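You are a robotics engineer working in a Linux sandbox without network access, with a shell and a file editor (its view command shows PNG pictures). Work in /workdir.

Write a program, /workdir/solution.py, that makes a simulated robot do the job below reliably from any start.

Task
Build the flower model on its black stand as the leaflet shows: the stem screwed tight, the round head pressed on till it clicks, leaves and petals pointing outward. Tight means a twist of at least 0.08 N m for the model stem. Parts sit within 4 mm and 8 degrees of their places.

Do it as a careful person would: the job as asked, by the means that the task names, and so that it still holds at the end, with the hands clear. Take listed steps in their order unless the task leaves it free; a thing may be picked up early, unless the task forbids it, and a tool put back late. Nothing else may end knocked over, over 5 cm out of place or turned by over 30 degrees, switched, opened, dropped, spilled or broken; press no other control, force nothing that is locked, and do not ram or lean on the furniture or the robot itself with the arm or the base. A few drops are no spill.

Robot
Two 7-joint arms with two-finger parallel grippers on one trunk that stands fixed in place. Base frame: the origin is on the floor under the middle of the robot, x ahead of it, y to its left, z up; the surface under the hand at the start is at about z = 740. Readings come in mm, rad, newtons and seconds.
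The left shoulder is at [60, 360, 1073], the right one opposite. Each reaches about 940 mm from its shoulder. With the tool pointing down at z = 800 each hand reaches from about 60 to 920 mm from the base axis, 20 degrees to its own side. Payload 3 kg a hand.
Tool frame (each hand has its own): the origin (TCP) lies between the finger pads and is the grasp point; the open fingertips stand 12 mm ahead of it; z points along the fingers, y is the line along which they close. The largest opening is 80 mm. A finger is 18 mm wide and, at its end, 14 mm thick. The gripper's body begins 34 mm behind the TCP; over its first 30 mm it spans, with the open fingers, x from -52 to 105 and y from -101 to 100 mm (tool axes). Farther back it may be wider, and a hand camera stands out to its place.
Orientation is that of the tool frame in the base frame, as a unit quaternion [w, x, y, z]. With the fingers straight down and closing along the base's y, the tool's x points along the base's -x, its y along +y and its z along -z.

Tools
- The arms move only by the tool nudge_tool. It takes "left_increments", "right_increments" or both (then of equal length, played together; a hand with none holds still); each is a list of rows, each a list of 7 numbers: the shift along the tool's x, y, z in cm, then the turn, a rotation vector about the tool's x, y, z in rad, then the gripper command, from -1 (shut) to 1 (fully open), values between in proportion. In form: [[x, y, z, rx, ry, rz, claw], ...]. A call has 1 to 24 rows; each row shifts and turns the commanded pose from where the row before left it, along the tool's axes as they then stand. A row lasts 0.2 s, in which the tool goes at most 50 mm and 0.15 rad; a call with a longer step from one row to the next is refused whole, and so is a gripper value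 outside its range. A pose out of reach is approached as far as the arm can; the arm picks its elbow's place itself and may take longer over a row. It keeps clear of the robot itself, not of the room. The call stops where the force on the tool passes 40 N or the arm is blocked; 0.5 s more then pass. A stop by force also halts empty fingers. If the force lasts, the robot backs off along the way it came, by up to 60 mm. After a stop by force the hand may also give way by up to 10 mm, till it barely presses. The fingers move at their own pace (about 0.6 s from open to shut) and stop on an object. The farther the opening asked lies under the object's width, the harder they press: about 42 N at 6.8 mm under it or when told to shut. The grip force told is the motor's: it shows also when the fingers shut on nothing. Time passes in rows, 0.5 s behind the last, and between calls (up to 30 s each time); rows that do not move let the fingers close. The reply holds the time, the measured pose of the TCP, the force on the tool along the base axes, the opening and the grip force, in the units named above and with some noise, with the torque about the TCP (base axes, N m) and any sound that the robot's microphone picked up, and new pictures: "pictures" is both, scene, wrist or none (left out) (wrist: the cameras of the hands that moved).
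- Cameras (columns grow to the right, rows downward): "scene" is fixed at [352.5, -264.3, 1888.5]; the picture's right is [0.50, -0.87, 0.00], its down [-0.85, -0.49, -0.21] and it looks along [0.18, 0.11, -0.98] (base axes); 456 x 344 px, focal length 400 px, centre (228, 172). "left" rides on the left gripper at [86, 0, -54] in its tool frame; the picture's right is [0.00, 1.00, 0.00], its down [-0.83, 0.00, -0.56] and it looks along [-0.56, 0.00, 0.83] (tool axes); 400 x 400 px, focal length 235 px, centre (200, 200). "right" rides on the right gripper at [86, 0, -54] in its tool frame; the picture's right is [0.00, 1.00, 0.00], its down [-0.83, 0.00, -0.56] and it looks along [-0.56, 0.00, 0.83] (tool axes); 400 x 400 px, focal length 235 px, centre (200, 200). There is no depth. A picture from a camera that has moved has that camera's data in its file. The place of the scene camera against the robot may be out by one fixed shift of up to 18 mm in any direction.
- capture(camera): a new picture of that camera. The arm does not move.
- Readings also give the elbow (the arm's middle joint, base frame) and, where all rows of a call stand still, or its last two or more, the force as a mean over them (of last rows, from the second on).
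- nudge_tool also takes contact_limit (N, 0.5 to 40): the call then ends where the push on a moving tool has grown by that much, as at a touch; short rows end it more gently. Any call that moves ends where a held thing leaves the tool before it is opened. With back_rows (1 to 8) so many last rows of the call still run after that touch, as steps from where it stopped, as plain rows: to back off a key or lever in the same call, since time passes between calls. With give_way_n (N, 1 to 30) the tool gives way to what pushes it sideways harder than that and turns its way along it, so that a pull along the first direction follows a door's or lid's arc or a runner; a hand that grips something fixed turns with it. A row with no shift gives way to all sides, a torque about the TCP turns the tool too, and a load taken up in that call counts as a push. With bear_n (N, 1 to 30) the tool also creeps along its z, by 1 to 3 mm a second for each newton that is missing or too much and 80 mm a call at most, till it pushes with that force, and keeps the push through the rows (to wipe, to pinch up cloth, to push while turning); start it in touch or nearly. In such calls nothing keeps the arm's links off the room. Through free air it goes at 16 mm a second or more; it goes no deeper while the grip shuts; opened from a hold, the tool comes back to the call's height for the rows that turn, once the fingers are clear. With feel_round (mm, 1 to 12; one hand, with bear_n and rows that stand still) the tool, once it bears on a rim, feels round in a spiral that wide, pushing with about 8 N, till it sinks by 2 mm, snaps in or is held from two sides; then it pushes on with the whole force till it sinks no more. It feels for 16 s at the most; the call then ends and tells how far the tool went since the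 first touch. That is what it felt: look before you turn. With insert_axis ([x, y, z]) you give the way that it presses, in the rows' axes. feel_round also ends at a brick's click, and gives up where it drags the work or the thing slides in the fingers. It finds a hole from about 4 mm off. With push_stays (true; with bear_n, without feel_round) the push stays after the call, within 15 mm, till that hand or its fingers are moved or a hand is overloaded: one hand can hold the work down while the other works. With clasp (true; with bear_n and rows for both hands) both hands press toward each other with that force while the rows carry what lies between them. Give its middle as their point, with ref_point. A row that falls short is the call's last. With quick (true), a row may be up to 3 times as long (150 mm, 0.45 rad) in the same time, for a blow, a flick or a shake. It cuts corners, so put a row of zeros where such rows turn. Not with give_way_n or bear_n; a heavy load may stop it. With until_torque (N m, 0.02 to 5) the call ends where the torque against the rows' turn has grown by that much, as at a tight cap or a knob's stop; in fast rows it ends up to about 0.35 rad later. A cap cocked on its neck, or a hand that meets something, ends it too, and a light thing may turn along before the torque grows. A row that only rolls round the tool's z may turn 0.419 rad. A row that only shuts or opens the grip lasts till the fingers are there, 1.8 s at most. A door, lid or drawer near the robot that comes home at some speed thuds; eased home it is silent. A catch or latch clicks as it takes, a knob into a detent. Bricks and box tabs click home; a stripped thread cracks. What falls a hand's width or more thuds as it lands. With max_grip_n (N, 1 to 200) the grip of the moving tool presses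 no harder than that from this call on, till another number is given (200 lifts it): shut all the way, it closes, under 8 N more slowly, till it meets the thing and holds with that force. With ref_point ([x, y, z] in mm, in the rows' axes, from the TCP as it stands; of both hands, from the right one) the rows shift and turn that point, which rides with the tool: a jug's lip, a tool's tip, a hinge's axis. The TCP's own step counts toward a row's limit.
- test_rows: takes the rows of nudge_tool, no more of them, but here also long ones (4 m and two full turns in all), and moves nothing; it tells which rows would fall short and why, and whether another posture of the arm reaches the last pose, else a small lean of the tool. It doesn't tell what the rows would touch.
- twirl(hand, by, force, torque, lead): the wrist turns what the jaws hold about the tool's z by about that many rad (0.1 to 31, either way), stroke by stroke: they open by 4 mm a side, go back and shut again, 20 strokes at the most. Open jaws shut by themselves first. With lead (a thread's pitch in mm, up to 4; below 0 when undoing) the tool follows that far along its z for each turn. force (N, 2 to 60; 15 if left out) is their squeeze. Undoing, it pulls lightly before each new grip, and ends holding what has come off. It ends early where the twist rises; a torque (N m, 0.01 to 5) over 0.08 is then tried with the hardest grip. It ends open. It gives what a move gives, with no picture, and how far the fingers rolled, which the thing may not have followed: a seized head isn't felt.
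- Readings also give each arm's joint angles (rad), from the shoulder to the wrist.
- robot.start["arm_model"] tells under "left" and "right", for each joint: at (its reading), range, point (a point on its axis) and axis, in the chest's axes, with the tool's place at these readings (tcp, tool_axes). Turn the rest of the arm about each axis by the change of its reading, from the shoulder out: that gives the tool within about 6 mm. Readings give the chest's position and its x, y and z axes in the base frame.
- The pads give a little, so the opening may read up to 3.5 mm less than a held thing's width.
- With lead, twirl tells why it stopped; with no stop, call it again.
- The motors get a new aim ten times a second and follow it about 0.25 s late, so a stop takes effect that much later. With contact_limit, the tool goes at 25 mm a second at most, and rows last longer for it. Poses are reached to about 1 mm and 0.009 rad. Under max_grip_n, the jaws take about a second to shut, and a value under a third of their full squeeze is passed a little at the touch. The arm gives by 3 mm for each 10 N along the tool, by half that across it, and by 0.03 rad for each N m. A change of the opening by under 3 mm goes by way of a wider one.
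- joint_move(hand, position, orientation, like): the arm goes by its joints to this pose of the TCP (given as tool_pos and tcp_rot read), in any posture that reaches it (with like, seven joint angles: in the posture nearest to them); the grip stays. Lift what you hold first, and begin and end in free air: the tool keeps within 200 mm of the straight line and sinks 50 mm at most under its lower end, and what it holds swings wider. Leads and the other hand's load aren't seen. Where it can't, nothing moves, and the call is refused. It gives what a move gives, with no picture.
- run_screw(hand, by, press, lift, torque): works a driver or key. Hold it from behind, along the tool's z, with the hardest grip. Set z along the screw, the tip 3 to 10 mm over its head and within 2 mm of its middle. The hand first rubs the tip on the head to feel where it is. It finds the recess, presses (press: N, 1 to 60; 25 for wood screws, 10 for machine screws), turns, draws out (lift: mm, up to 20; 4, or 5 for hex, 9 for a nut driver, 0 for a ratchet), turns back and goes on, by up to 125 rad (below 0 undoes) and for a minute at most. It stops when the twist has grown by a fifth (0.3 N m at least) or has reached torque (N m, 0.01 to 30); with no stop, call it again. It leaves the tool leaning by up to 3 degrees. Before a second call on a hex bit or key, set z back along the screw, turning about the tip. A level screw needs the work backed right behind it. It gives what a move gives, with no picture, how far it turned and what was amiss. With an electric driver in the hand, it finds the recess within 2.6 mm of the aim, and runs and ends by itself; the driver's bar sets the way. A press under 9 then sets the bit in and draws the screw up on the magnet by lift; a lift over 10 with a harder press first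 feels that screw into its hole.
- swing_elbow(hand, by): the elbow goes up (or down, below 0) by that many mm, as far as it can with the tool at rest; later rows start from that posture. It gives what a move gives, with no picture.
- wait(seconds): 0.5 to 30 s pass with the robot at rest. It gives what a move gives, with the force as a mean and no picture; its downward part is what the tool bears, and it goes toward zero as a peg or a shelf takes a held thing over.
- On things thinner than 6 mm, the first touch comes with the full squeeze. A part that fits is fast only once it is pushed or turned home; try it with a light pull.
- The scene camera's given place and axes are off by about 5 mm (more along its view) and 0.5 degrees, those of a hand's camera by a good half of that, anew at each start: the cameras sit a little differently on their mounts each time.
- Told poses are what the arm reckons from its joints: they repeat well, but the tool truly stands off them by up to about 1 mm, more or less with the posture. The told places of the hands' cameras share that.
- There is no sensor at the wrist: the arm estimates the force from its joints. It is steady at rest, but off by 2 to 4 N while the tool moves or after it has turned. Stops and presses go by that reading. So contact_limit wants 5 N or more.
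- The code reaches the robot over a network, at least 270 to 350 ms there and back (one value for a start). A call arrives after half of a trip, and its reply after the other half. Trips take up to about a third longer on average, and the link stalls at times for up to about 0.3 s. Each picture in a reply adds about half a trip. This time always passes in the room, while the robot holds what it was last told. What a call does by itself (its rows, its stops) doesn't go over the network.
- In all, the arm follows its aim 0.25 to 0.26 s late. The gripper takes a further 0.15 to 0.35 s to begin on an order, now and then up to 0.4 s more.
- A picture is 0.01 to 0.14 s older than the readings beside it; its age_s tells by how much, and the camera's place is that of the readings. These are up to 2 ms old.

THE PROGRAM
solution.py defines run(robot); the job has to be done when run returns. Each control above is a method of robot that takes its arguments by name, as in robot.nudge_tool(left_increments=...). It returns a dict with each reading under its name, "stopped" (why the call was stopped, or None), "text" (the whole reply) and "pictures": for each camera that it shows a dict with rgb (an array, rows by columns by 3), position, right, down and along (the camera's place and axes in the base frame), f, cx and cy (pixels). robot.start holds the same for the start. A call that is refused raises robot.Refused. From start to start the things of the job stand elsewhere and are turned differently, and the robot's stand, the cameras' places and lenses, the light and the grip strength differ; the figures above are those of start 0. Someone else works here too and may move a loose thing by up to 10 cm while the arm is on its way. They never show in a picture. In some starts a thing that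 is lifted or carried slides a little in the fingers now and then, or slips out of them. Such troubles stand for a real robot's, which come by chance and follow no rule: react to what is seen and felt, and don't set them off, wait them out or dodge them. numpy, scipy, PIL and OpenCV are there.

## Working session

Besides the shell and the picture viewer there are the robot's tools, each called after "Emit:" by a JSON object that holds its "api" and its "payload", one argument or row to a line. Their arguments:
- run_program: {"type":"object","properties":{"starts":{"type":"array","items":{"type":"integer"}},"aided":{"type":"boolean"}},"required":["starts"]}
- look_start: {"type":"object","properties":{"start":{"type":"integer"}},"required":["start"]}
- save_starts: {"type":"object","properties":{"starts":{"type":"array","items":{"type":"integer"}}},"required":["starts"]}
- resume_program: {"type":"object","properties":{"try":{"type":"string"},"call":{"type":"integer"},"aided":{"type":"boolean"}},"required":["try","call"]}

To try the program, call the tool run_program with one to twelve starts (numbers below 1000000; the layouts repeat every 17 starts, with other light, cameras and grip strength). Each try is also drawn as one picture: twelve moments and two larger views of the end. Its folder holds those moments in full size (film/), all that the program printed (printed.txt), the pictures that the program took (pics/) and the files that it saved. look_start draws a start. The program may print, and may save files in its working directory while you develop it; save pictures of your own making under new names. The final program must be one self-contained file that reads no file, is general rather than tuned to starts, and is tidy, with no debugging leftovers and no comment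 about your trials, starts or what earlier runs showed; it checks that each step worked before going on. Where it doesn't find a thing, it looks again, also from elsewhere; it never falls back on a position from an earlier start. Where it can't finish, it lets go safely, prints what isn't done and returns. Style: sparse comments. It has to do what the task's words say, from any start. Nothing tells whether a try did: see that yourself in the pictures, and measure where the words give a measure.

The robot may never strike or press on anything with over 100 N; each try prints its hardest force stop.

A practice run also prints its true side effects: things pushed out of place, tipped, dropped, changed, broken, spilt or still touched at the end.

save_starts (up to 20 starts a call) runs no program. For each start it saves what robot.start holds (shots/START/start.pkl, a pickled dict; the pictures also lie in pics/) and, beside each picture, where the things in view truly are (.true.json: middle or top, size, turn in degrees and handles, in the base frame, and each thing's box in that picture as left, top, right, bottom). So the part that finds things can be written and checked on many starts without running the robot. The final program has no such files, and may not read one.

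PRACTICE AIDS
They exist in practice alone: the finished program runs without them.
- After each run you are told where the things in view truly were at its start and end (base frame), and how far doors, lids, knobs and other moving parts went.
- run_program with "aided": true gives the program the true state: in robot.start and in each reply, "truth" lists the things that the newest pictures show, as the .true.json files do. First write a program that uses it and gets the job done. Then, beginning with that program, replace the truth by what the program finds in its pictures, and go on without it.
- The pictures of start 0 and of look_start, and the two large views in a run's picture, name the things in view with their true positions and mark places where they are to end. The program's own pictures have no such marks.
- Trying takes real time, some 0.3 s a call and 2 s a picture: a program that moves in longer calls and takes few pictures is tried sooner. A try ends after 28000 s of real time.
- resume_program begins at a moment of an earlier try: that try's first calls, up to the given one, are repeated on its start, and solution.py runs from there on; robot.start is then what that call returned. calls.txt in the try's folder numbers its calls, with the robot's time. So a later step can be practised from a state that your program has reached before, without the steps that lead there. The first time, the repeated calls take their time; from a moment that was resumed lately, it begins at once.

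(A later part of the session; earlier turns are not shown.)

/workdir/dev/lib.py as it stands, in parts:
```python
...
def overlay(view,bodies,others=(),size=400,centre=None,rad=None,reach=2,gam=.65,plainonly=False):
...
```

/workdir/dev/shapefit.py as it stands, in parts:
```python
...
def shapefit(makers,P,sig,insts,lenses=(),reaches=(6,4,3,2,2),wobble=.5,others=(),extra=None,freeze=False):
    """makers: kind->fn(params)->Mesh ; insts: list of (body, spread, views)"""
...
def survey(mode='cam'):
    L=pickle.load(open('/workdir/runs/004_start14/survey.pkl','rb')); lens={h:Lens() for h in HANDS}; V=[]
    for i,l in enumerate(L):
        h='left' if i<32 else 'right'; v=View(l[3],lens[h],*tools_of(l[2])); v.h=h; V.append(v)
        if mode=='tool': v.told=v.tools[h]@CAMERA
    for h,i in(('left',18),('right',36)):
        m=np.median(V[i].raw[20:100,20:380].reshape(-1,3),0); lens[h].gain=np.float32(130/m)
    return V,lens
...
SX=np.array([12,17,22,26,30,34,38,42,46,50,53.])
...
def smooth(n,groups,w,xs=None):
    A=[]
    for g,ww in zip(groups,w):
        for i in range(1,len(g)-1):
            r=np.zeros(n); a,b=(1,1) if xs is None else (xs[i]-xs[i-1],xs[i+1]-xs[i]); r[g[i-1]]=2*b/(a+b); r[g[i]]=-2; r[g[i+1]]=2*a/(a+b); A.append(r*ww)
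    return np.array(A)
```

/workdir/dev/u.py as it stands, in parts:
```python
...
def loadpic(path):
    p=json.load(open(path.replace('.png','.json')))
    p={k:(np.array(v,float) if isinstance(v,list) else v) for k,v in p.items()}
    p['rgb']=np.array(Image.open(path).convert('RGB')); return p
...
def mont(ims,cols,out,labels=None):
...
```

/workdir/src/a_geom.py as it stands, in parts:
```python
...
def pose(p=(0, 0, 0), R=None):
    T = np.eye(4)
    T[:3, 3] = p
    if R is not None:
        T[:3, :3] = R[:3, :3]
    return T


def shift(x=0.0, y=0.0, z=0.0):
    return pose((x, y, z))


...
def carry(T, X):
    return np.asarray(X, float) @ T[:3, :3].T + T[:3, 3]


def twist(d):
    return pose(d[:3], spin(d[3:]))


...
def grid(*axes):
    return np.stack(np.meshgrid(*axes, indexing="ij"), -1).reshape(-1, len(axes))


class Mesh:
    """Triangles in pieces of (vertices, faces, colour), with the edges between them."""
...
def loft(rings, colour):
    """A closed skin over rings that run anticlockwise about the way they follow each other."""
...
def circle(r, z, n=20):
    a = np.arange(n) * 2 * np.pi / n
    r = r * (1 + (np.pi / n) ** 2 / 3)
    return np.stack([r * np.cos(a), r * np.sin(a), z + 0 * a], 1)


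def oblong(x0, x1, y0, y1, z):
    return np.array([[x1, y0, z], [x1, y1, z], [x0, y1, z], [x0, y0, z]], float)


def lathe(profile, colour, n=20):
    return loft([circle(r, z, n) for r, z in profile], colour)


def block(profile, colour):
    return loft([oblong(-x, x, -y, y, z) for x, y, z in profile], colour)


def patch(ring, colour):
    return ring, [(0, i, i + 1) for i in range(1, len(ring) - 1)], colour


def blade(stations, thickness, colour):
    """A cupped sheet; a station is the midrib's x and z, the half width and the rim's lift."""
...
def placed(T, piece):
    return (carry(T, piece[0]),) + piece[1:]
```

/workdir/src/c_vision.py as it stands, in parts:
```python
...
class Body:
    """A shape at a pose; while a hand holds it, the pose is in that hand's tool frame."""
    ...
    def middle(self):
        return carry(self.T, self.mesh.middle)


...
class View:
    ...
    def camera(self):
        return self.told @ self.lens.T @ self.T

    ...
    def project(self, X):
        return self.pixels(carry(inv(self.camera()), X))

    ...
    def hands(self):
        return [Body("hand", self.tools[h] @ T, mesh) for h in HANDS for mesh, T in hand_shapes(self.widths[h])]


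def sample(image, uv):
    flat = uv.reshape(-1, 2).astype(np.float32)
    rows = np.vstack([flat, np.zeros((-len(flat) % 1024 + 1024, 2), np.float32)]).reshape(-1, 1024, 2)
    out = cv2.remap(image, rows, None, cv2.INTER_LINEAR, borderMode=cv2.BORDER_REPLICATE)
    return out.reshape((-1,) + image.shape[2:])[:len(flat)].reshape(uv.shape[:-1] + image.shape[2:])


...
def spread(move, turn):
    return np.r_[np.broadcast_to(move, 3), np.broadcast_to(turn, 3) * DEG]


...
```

View /workdir/tmp/a.png

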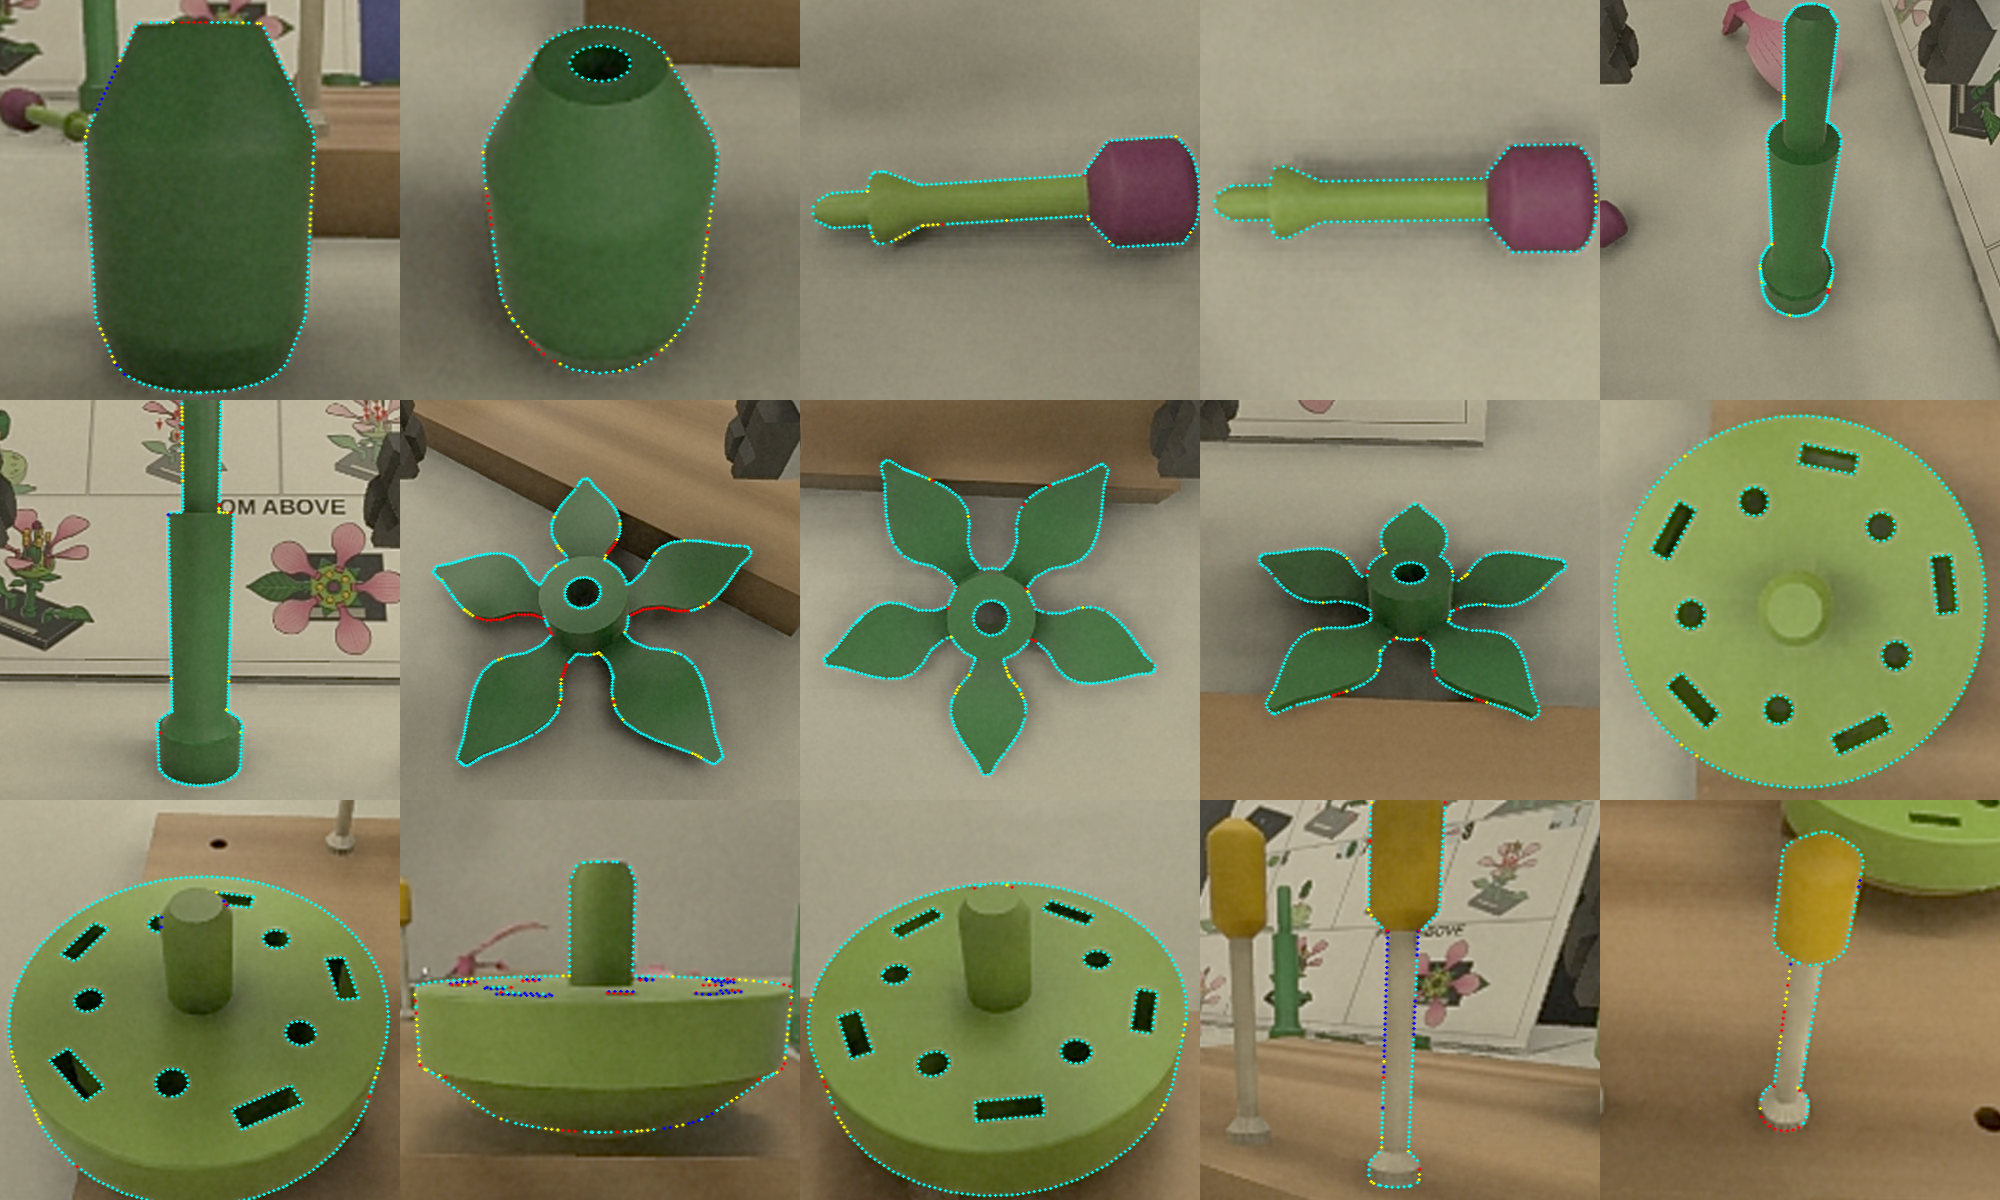

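```bash
cd /workdir; cat >> dev/shapefit.py <<'E'
PX=np.array([2,9,16,22,28,35,43,52,61,69,76,81,84.5])
LX=np.array([2,9,16,22,29,37,45,53,62,71,80,89,96.])
def m_blade(p,X,col):
    bx,by,bh,tx,ty,z1,ex,ey,z2,th,xt,zt,wt=p[:13]; s=p[13:].reshape(3,-1)
    st=np.vstack([np.c_[X,s.T],[xt,zt,wt,0]])
    return Mesh(block([(ex,ey,z2),(tx,ty,z1),(tx,ty,0),(bx,by,0),(bx,by,bh)],col),blade(st,th,col))
m_petal=lambda p:m_blade(p,PX,PINK)
m_leaf=lambda p:m_blade(p,LX,GREEN)
def pic(v):
    C=v.camera(); return dict(position=C[:3,3],right=C[:3,0],down=C[:3,1],along=C[:3,2],f=v.f,cx=v.centre[0],cy=v.centre[1])
E
cat > tmp/a.py <<'E'
import sys; sys.path.insert(0,'dev')
from shapefit import *
V,lens=survey('tool'); lens['left'].T=twist(np.array([.65,-1.11,-0.5,-.02/57,.19/57,-.07/57]))
def T(*obs): return tri([(pic(V[i]),399-(u%400),399-(v%400)) for i,u,v in obs])
mk=dict(petal=m_petal,leaf=m_leaf)
tl=T((15,686,213),(17,1320,208),(18,1800,276),(20,547,535)); tp=T((21,1051,543),(22,1467,610),(23,1802,651),(24,133,1012),(25,563,950),(26,1001,932))
tipl=T((18,1800,106),(20,704,685),(17,1472,180)); tipp=T((23,1802,528),(26,1002,1086),(21,912,678))
Tl=pose(tl)@rz(-92*DEG)@ry(28*DEG)@shift(z=-26); Tp=pose(tp)@rz(-107*DEG)@ry(38*DEG)@shift(z=-22)
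print(Tl[:3,3],Tp[:3,3],carry(inv(Tl),tipl),carry(inv(Tp),tipp))
tr=T((28,1800,1032),(29,200,1433),(30,577,1343),(31,963,1402)); print(tr)
P=dict(petal=np.r_[3.5,6,22,2,5.7,-9,1,4.5,-12,2,87,58,6,19+39*np.sin(PX/87*1.45),[5,5,6,10,16,22,26,28,28,26,22,17,11],[0,0,.2,.5,1.5,3,4,5,5,4,3,2,1]],
       leaf=np.r_[3.5,10,26,2.2,9.2,-11,1.2,8,-14,2,102,38,1,23+16*np.sin(LX/102*1.9),[7,7,9,14,21,26,27,26,23,19,14,8,4],[0,0,.2,1,2,3,4,4,3,2,1,.5,0]])
B=[Body('leaf',Tl,1),Body('petal',Tp,1),Body('petal',pose(tr)@ry(5*DEG)@shift(z=-22),1),Body('petal',shift(y=70)@pose(tr)@ry(5*DEG)@shift(z=-22),1)]
I=[(B[0],spread(2,[1,.3,1]),V[14:21]),(B[1],spread(2,[1,.3,1]),V[21:27]),(B[2],spread(2,[1,.3,1]),V[27:32]+[V[22]]),(B[3],spread(2,[1,.3,1]),V[27:32]+[V[22]])]
g=[13+13*k+np.arange(13) for k in range(3)]
ex={'petal':smooth(52,g,[3,.7,4],PX),'leaf':smooth(52,g,[3,.7,4],LX)}
sg={k:np.r_[[.7]*10,[3]*42] for k in P}
shapefit(mk,P,sg,I,reaches=(12,8,8,6,6,4,3),extra=ex)
shapefit(mk,P,sg,I,reaches=(4,3,3,2,2),extra=ex)
for k in P: print(k,P[k][:13],'\n',P[k][13:].reshape(3,-1),np.ptp(mk[k](P[k]).V,axis=0))
for b in B: print(carry(b.T,b.mesh.V)[:,2].min(),b.middle())
pickle.dump((P,[b.T for b in B]),open('tmp/left14.pkl','wb'))
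mont([overlay(V[i],[B[k]],B,size=400) for k,ii in enumerate([(15,17,18,20),(21,22,24,26),(27,30)]) for i in ii],5,'tmp/a.png')
E
time python3 tmp/a.py
```

```text
[711.24 411.5  749.83] [748.73 200.14 751.68] [107.16  -1.19  40.2 ] [86.71 -0.08 56.77]
[531.56 105.04 781.32]
leaf match 0.93 rms 0.27 [711.58 409.91 750.29] yaw -91.6 tilt 27.8
petal match 0.97 rms 0.30 [748.25 200.43 749.64] yaw -106.5 tilt 37.7
petal match 0.84 rms 0.37 [529.94 105.14 758.1 ] yaw 0.1 tilt 4.5
petal match 0.83 rms 0.34 [529.91 175.52 757.96] yaw 0.2 tilt 4.6
leaf match 0.93 rms 0.25 [711.56 409.91 750.44] yaw -91.6 tilt 27.8
petal match 0.97 rms 0.30 [748.33 200.49 749.33] yaw -106.5 tilt 37.6
petal match 0.87 rms 0.33 [530.01 105.15 758.05] yaw -0.0 tilt 4.4
petal match 0.88 rms 0.33 [529.99 175.54 757.95] yaw 0.1 tilt 4.4
petal [  3.64   6.71  23.61   2.17   5.81  -8.78   0.91   4.69 -11.81   2.29  87.66  56.79   1.59] 
 [[23.79 28.74 33.69 37.71 41.29 45.03 48.73 52.32 55.2  56.85 57.43 57.5  57.42]
 [ 5.9   5.35  6.51  9.23 13.3  20.79 25.59 28.25 29.11 26.86 22.09 16.44 10.59]
 [-1.63 -1.69 -1.75 -1.61 -0.95  0.49  2.21  3.45  4.    3.58  2.41  1.2   0.25]] [91.53 58.23 73.34]
leaf [  3.66   9.66  23.51   1.94   9.01  -9.12  -0.11   7.24 -12.48   2.7  103.18  42.9    1.02] 
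 [[21.54 23.21 24.94 26.48 28.47 31.15 34.25 36.65 38.45 39.76 40.71 41.46 42.06]
 [ 8.06  7.25  7.87  9.82 13.59 20.05 27.39 27.29 25.3  21.3  15.82  9.41  3.98]
 [-0.07  0.87  1.79  2.53  3.35  4.34  5.25  5.42  5.05  4.37  3.48  2.51  1.8 ]] [107.    54.79  58.  ]
739.0091700997142 [710.07 358.14 741.81]
739.4106090288598 [734.52 153.95 743.3 ]
746.1920770820947 [573.91 105.18 779.6 ]
746.0974951235934 [573.89 175.61 779.53]
real	0m4.126s
user	0m5.650s
sys	0m0.165s
```

View /workdir/tmp/a.png

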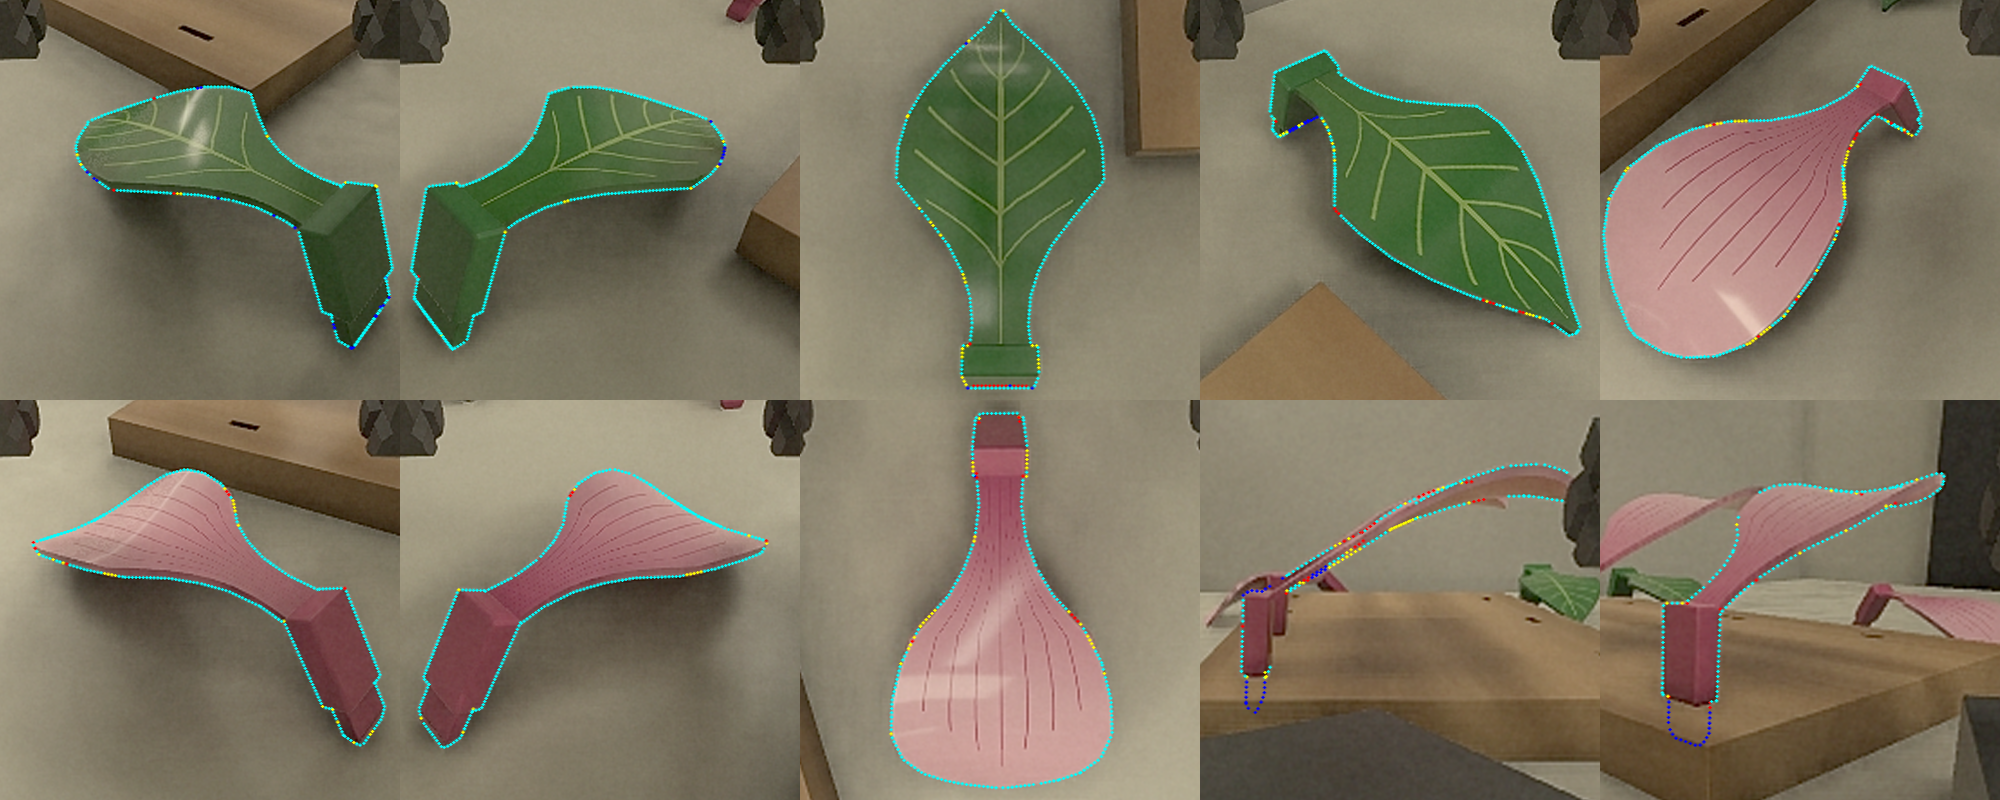

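```bash
cd /workdir; cat > tmp/a.py <<'E'
import sys; sys.path.insert(0,'dev')
from shapefit import *
V,lens=survey('tool'); lens['left'].T=twist(np.array([.65,-1.11,-0.5,-.02/57,.19/57,-.07/57])); lens['right'].T=pickle.load(open('tmp/right14.pkl','rb'))[1]
def plane(v,T,axes,r0,r1,k,step=10):
    a=np.arange(r0[0],r0[1],1/k);b=np.arange(r1[0],r1[1],1/k);G=grid(b,a);X=np.zeros((len(G),3));X[:,axes[0]]=G[:,1];X[:,axes[1]]=G[:,0]
    im=sample((255*(v.raw/255.)**.6).astype(np.uint8),v.project(carry(T,X))).reshape(len(b),len(a),3).copy()
    for x in range(-200,200,step):
        for z in range(-300,200,step):
            cv2.circle(im,(int((x-r0[0])*k),int((z-r1[0])*k)),2 if x==0 or z==0 else 1,(255,0,0) if x%50==0 or z%50==0 else (0,255,255),-1)
    return im
ims=[plane(V[0],V[0].tools['right'],(0,2),(-90,130),(-160,20),3),plane(V[2],V[2].tools['right']@shift(-10),(1,2),(-110,110),(-160,20),3),plane(V[6],V[6].tools['right']@shift(9),(1,2),(-55,55),(-70,20),6,5)]
v=V[18]
for s in(1,-1):
    H=v.hands(); ims.append(overlay(v,[H[1],H[2]],size=540,centre=carry(v.tools['left'],[0,s*48,-8]),rad=30,gam=.5,plainonly=s<0) if s<0 else None)
v.hands=lambda:[]
ims[3]=overlay(v,[H[1],H[2]],size=540,centre=carry(v.tools['left'],[0,48,-8]),rad=30,gam=.5)
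ims.append(plane(v,v.tools['left']@shift(9),(1,2),(35,68),(-14,13),20,1))
mont(ims,3,'tmp/a.png')
E
python3 tmp/a.py
```

```text
(no output)
```

View /workdir/tmp/a.png

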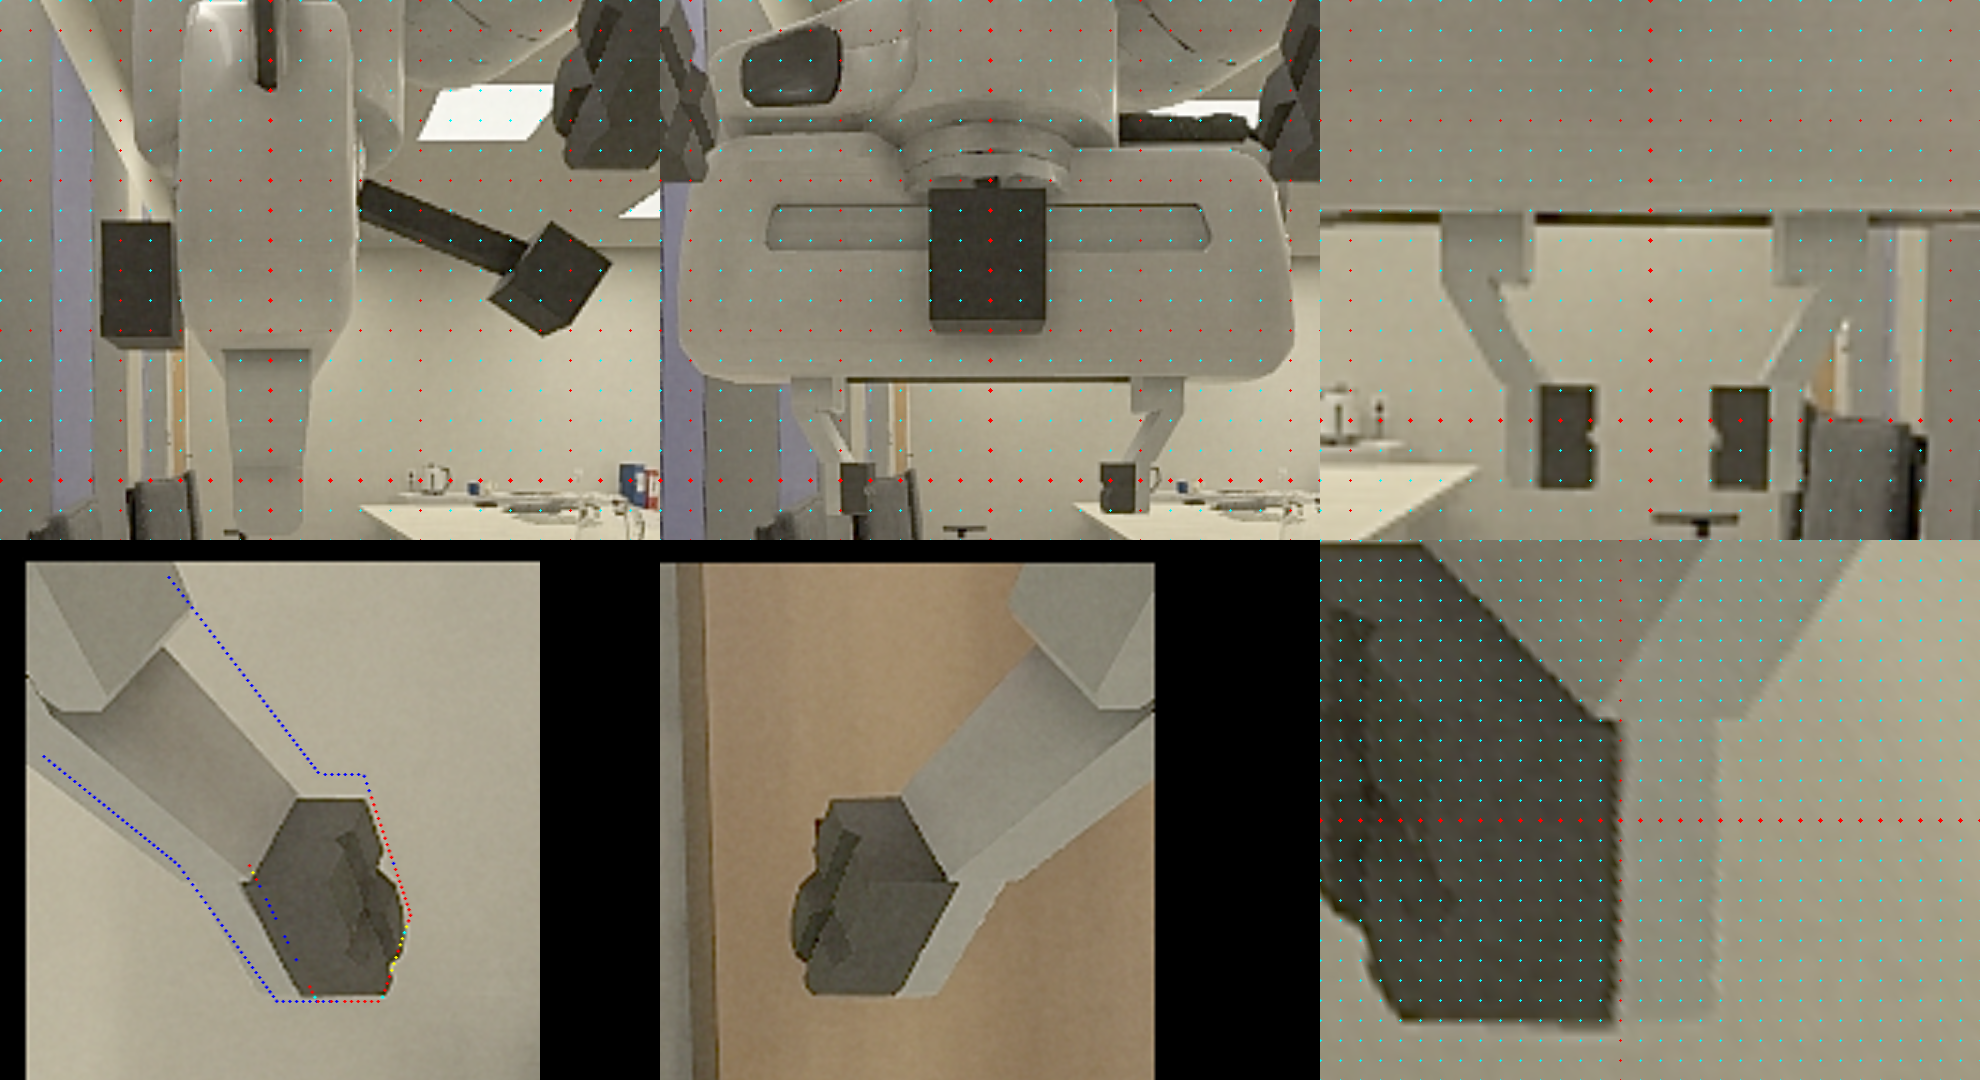

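```bash
cd /workdir; cat > dev/mkshapes.py <<'E'
import pickle,numpy as np,sys
sys.path.insert(0,'dev')
from shapefit import PX,LX,SX
PR=pickle.load(open('tmp/right14.pkl','rb'))[0];PL=pickle.load(open('tmp/left14.pkl','rb'))[0]
def fmt(st):
    it=['(%g, %g, %g, %g)'%tuple(np.round(r,1)+0.) for r in st]; return ',\n    '.join(', '.join(it[i:i+4]) for i in range(0,len(it),4))
for n,X,p,k in(('PETAL',PX,PL['petal'],13),('LEAF',LX,PL['leaf'],13)):
    print(f'{n}_BLADE = [\n    '+fmt(np.vstack([np.c_[X,p[k:].reshape(3,-1).T],[*p[10:13],0]]))+']')
p=PR['sepal'];print('SEPAL_BLADE = [\n    '+fmt(np.vstack([np.c_[SX,p[7:].reshape(3,-1).T],[p[4],p[6],p[5],0]]))+']')
E
cat > tmp/b.py <<E
# ---------------------------------------------------------------- shapes

GREEN, LIME, PINK, PURPLE, YELLOW, WOOD, CREAM, BLACK, HOLE, WHITE, GREY = range(11)
FIFTH = 72 * DEG
$(python3 dev/mkshapes.py)
LEAF_SLOTS = [rz(k * np.pi) @ shift(42, 0, 22) for k in range(2)]
PETAL_SLOTS = [rz(k * FIFTH) @ shift(31.2) for k in range(5)]
STAMEN_HOLES = [rz((k + 0.5) * FIFTH) @ shift(23.6) for k in range(5)]

SHAPES = {
    "stand": Mesh(block([(85, 60, 0), (85, 60, 22)], BLACK), patch(oblong(-50, 50, -54.2, -38.3, 22.3), WHITE),
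                  lathe([(4.4, 22), (4.4, 33), (3, 35)], GREY, 10),
                  *[placed(T, patch(oblong(-2.35, 2.35, -9.4, 9.4, 0.05), HOLE)) for T in LEAF_SLOTS]),
    "leaf": Mesh(block([(0.8, 7.6, -12), (2, 9, -9), (2, 9, 0), (3.7, 9.7, 0), (3.7, 9.7, 23.7)], GREEN),
                 blade(LEAF_BLADE, 2.7, GREEN)),
    "stem": Mesh(lathe([(13.6, 0), (13.8, 14), (9, 18), (9, 78), (5, 78), (5, 105.7), (3.4, 108)], GREEN)),
    "sepal": Mesh(lathe([(13, 0), (13, 15.8)], GREEN), patch(circle(5.2, 15.85, 12), HOLE),
                  *[placed(rz(k * FIFTH), blade(SEPAL_BLADE, 2.35, GREEN)) for k in range(5)]),
    "head": Mesh(lathe([(10, -31), (26, -26.2), (39.4, -15.6), (39.85, 0)], LIME, 40),
                 lathe([(6.9, 0), (6.9, 20.6), (5.3, 24)], LIME),
                 *[placed(T, patch(oblong(-2.2, 2.2, -6.2, 6.2, 0.05), HOLE)) for T in PETAL_SLOTS],
                 *[placed(T, patch(circle(3.1, 0.05, 12), HOLE)) for T in STAMEN_HOLES]),
    "pod": Mesh(lathe([(11.3, 0), (13.4, 6.3), (13.4, 28), (7, 40)], GREEN), patch(circle(3.1, 40.05, 12), HOLE)),
    "petal": Mesh(block([(0.9, 4.7, -12), (2.1, 5.9, -9), (2.1, 5.9, 0), (3.7, 6.7, 0), (3.7, 6.7, 23.7)], PINK),
                  blade(PETAL_BLADE, 2.3, PINK)),
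    "stamen": Mesh(lathe([(1.6, -11), (2.9, -8), (2.9, 0), (5, 0), (5, 3), (2.6, 5.8), (2.6, 46.3)], CREAM, 12),
                   lathe([(3.2, 46.3), (6, 49.3), (6, 65.8), (2.4, 69)], YELLOW, 12)),
    "stigma": Mesh(lathe([(1.6, -10.7), (2.9, -8), (2.9, 0), (6, 0), (6, 1.5), (3.4, 7.5), (3.4, 35.5)], LIME, 12),
                   lathe([(4.3, 35.5), (8.9, 39.4), (8.9, 50.3), (6.3, 52.4)], PURPLE)),
    "board": Mesh(block([(100, 140, 0), (100, 140, 18)], WOOD)),
    "rack": Mesh(block([(80, 137, 0), (80, 137, 18)], WOOD)),
    "leaflet": Mesh(placed(ry(30 * DEG), loft([oblong(0, 3, -200, 200, z) for z in (0, 300)], WHITE))),
}

CAMERA = pose([86.2, 0, -54.1], np.array([[0, 1, 0], [-0.8271, 0, -0.5621], [-0.5621, 0, 0.8271]]).T)
PAD = loft([oblong(-8.5, 8.5, 0, 9.5, z) for z in (-5.5, 11.3)], BLACK)
FINGER = Mesh(PAD, loft([oblong(-10.5, 10.5, 11, 25.5, -36), oblong(-10.5, 10.5, 12, 25, -23),
                         oblong(-9, 9, 8, 15.5, -5.5), oblong(-8.5, 8.5, 9.5, 14.5, 11.3)], GREY))
PALM = Mesh(block([(28, 96, -105), (22, 101, -50), (19, 99, -39), (17, 90, -34)], GREY),
            loft([oblong(-52, -29, -17, 17, z) for z in (-81, -44)], BLACK),
            placed(CAMERA, block([(17, 11.5, -25), (17, 11.5, 0)], BLACK)),
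            loft([oblong(28, 38, -5, 5, -98), oblong(72, 92, -5, 5, -72)], BLACK))


def hand_shapes(width):
    return (PALM, np.eye(4)), (FINGER, shift(y=width / 2)), (FINGER, rz(np.pi) @ shift(y=width / 2))


E
mv tmp/b.py src/b_shapes.py
sed -i 's/ok = view.inside(uv, 4) \& (face\[:n\] >= 0)/ok = view.inside(uv, 4) \& (colour != GREY) \& (face[:n] >= 0)/' src/c_vision.py
cat > tmp/a.py <<'E'
import sys; sys.path.insert(0,'dev')
from shapefit import *
V,lens=survey('tool'); lens['left'].T=twist(np.array([.65,-1.11,-0.2,-.02/57,.19/57,-.07/57])); lens['right'].T=pickle.load(open('tmp/right14.pkl','rb'))[1]
mb=lambda p:Mesh(block([(p[0],p[1],0),(p[0],p[1],p[2])],WOOD))
P=dict(rack=[80,137,18],board=[100,140,18])
I=[(Body('rack',shift(588,215,740),1),spread([9,9,.1],[.01,.01,2]),[V[i] for i in(14,15,16,19,21,22,27,29,30,31)]),(Body('board',shift(622,-405,740)@rz(-2*DEG),1),spread([9,9,.1],[.01,.01,2]),[V[11]]+V[48:66])]
shapefit(dict(rack=mb,board=mb),P,dict(rack=5,board=5),I,reaches=(20,16,12,8,4,2));print(P)
ml=lambda p:Mesh(placed(shift(z=p[3])@ry(p[0]*DEG),loft([oblong(0,3,-p[1],p[1],z) for z in(0,p[2])],WHITE)))
fs=sorted(glob.glob('runs/003_start0/pics/*right.png'));ps=[loadpic(f) for f in fs]
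def T(*obs): return tri([(ps[i+1],400-(u%644)/1.61,400-(v%644)/1.61) for i,u,v in obs])
print('TR',T((1,1138,90),(6,498,1300)) ,'BR',T((0,597,514),(7,1217,1820)))
for z in(990,1000,1010): print(onz(ps[2],400-(1138-644)/1.61,400-90/1.61,z))
print('BL',onz(ps[1],400-13/1.61,400-517/1.61,742))
print('grid pts',T((1,855,172),(0,446,141)),T((1,855,398),(0,446,262),(6,211,1472),(7,931,1345)),T((0,377,508),(7,799,1802)))
for s,h,i in((1,'left',18),(1,'right',36)):
    v=V[i]; v.hands=lambda:[]
    mp=lambda p:Mesh(*[placed(rz(a)@shift(y=40),pc) for a in(0,np.pi) for pc in(loft([oblong(-p[0],p[0],p[1],p[2],z) for z in p[3:5]],BLACK),)])
    P=dict(pad=[8.5,0,9.5,-5.5,11.3]); b=Body('pad',np.eye(4),1,hand=h)
    shapefit(dict(pad=mp),P,dict(pad=[.1,1,1,1,1]),[(b,spread(1,.01),[v])],wobble=.001,reaches=(6,4,3,2,2)); print(P)
mont([overlay(v,[b],size=900)],1,'tmp/a.png')
E
time python3 tmp/a.py
```

```text
rack match 0.81 rms 0.17 [589.86 210.08 739.98] yaw 0.0 tilt 0.0
board match 0.70 rms 0.20 [ 622.6  -409.03  739.99] yaw -2.4 tilt 0.0
{'rack': array([ 80.02, 134.94,  17.8 ]), 'board': array([ 94.74, 134.8 ,  17.96])}
TR [1291.83 -495.92 1012.77] BR [ 836.7  -349.69  749.06]
[ 549.66 -166.05  990.  ]
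[ 878.14 -311.53 1000.  ]
[1206.62 -457.02 1010.  ]
BL [861.16  66.17 742.  ]
grid pts [ 980.1  -251.2   976.02] [ 936.35 -248.73  900.94] [ 849.03 -194.88  750.96]
pad match 0.71 rms 0.37 [ 1.78  0.16 -0.59] yaw -0.0 tilt 0.0
{'pad': array([ 8.79, -0.41,  8.63, -4.38,  9.59])}
pad match 0.68 rms 0.28 [ 0.29 -0.03 -0.13] yaw -0.0 tilt 0.0
{'pad': array([ 8.58, -0.26,  9.24, -4.23,  9.91])}
real	0m1.841s
user	0m1.842s
sys	0m0.196s
```

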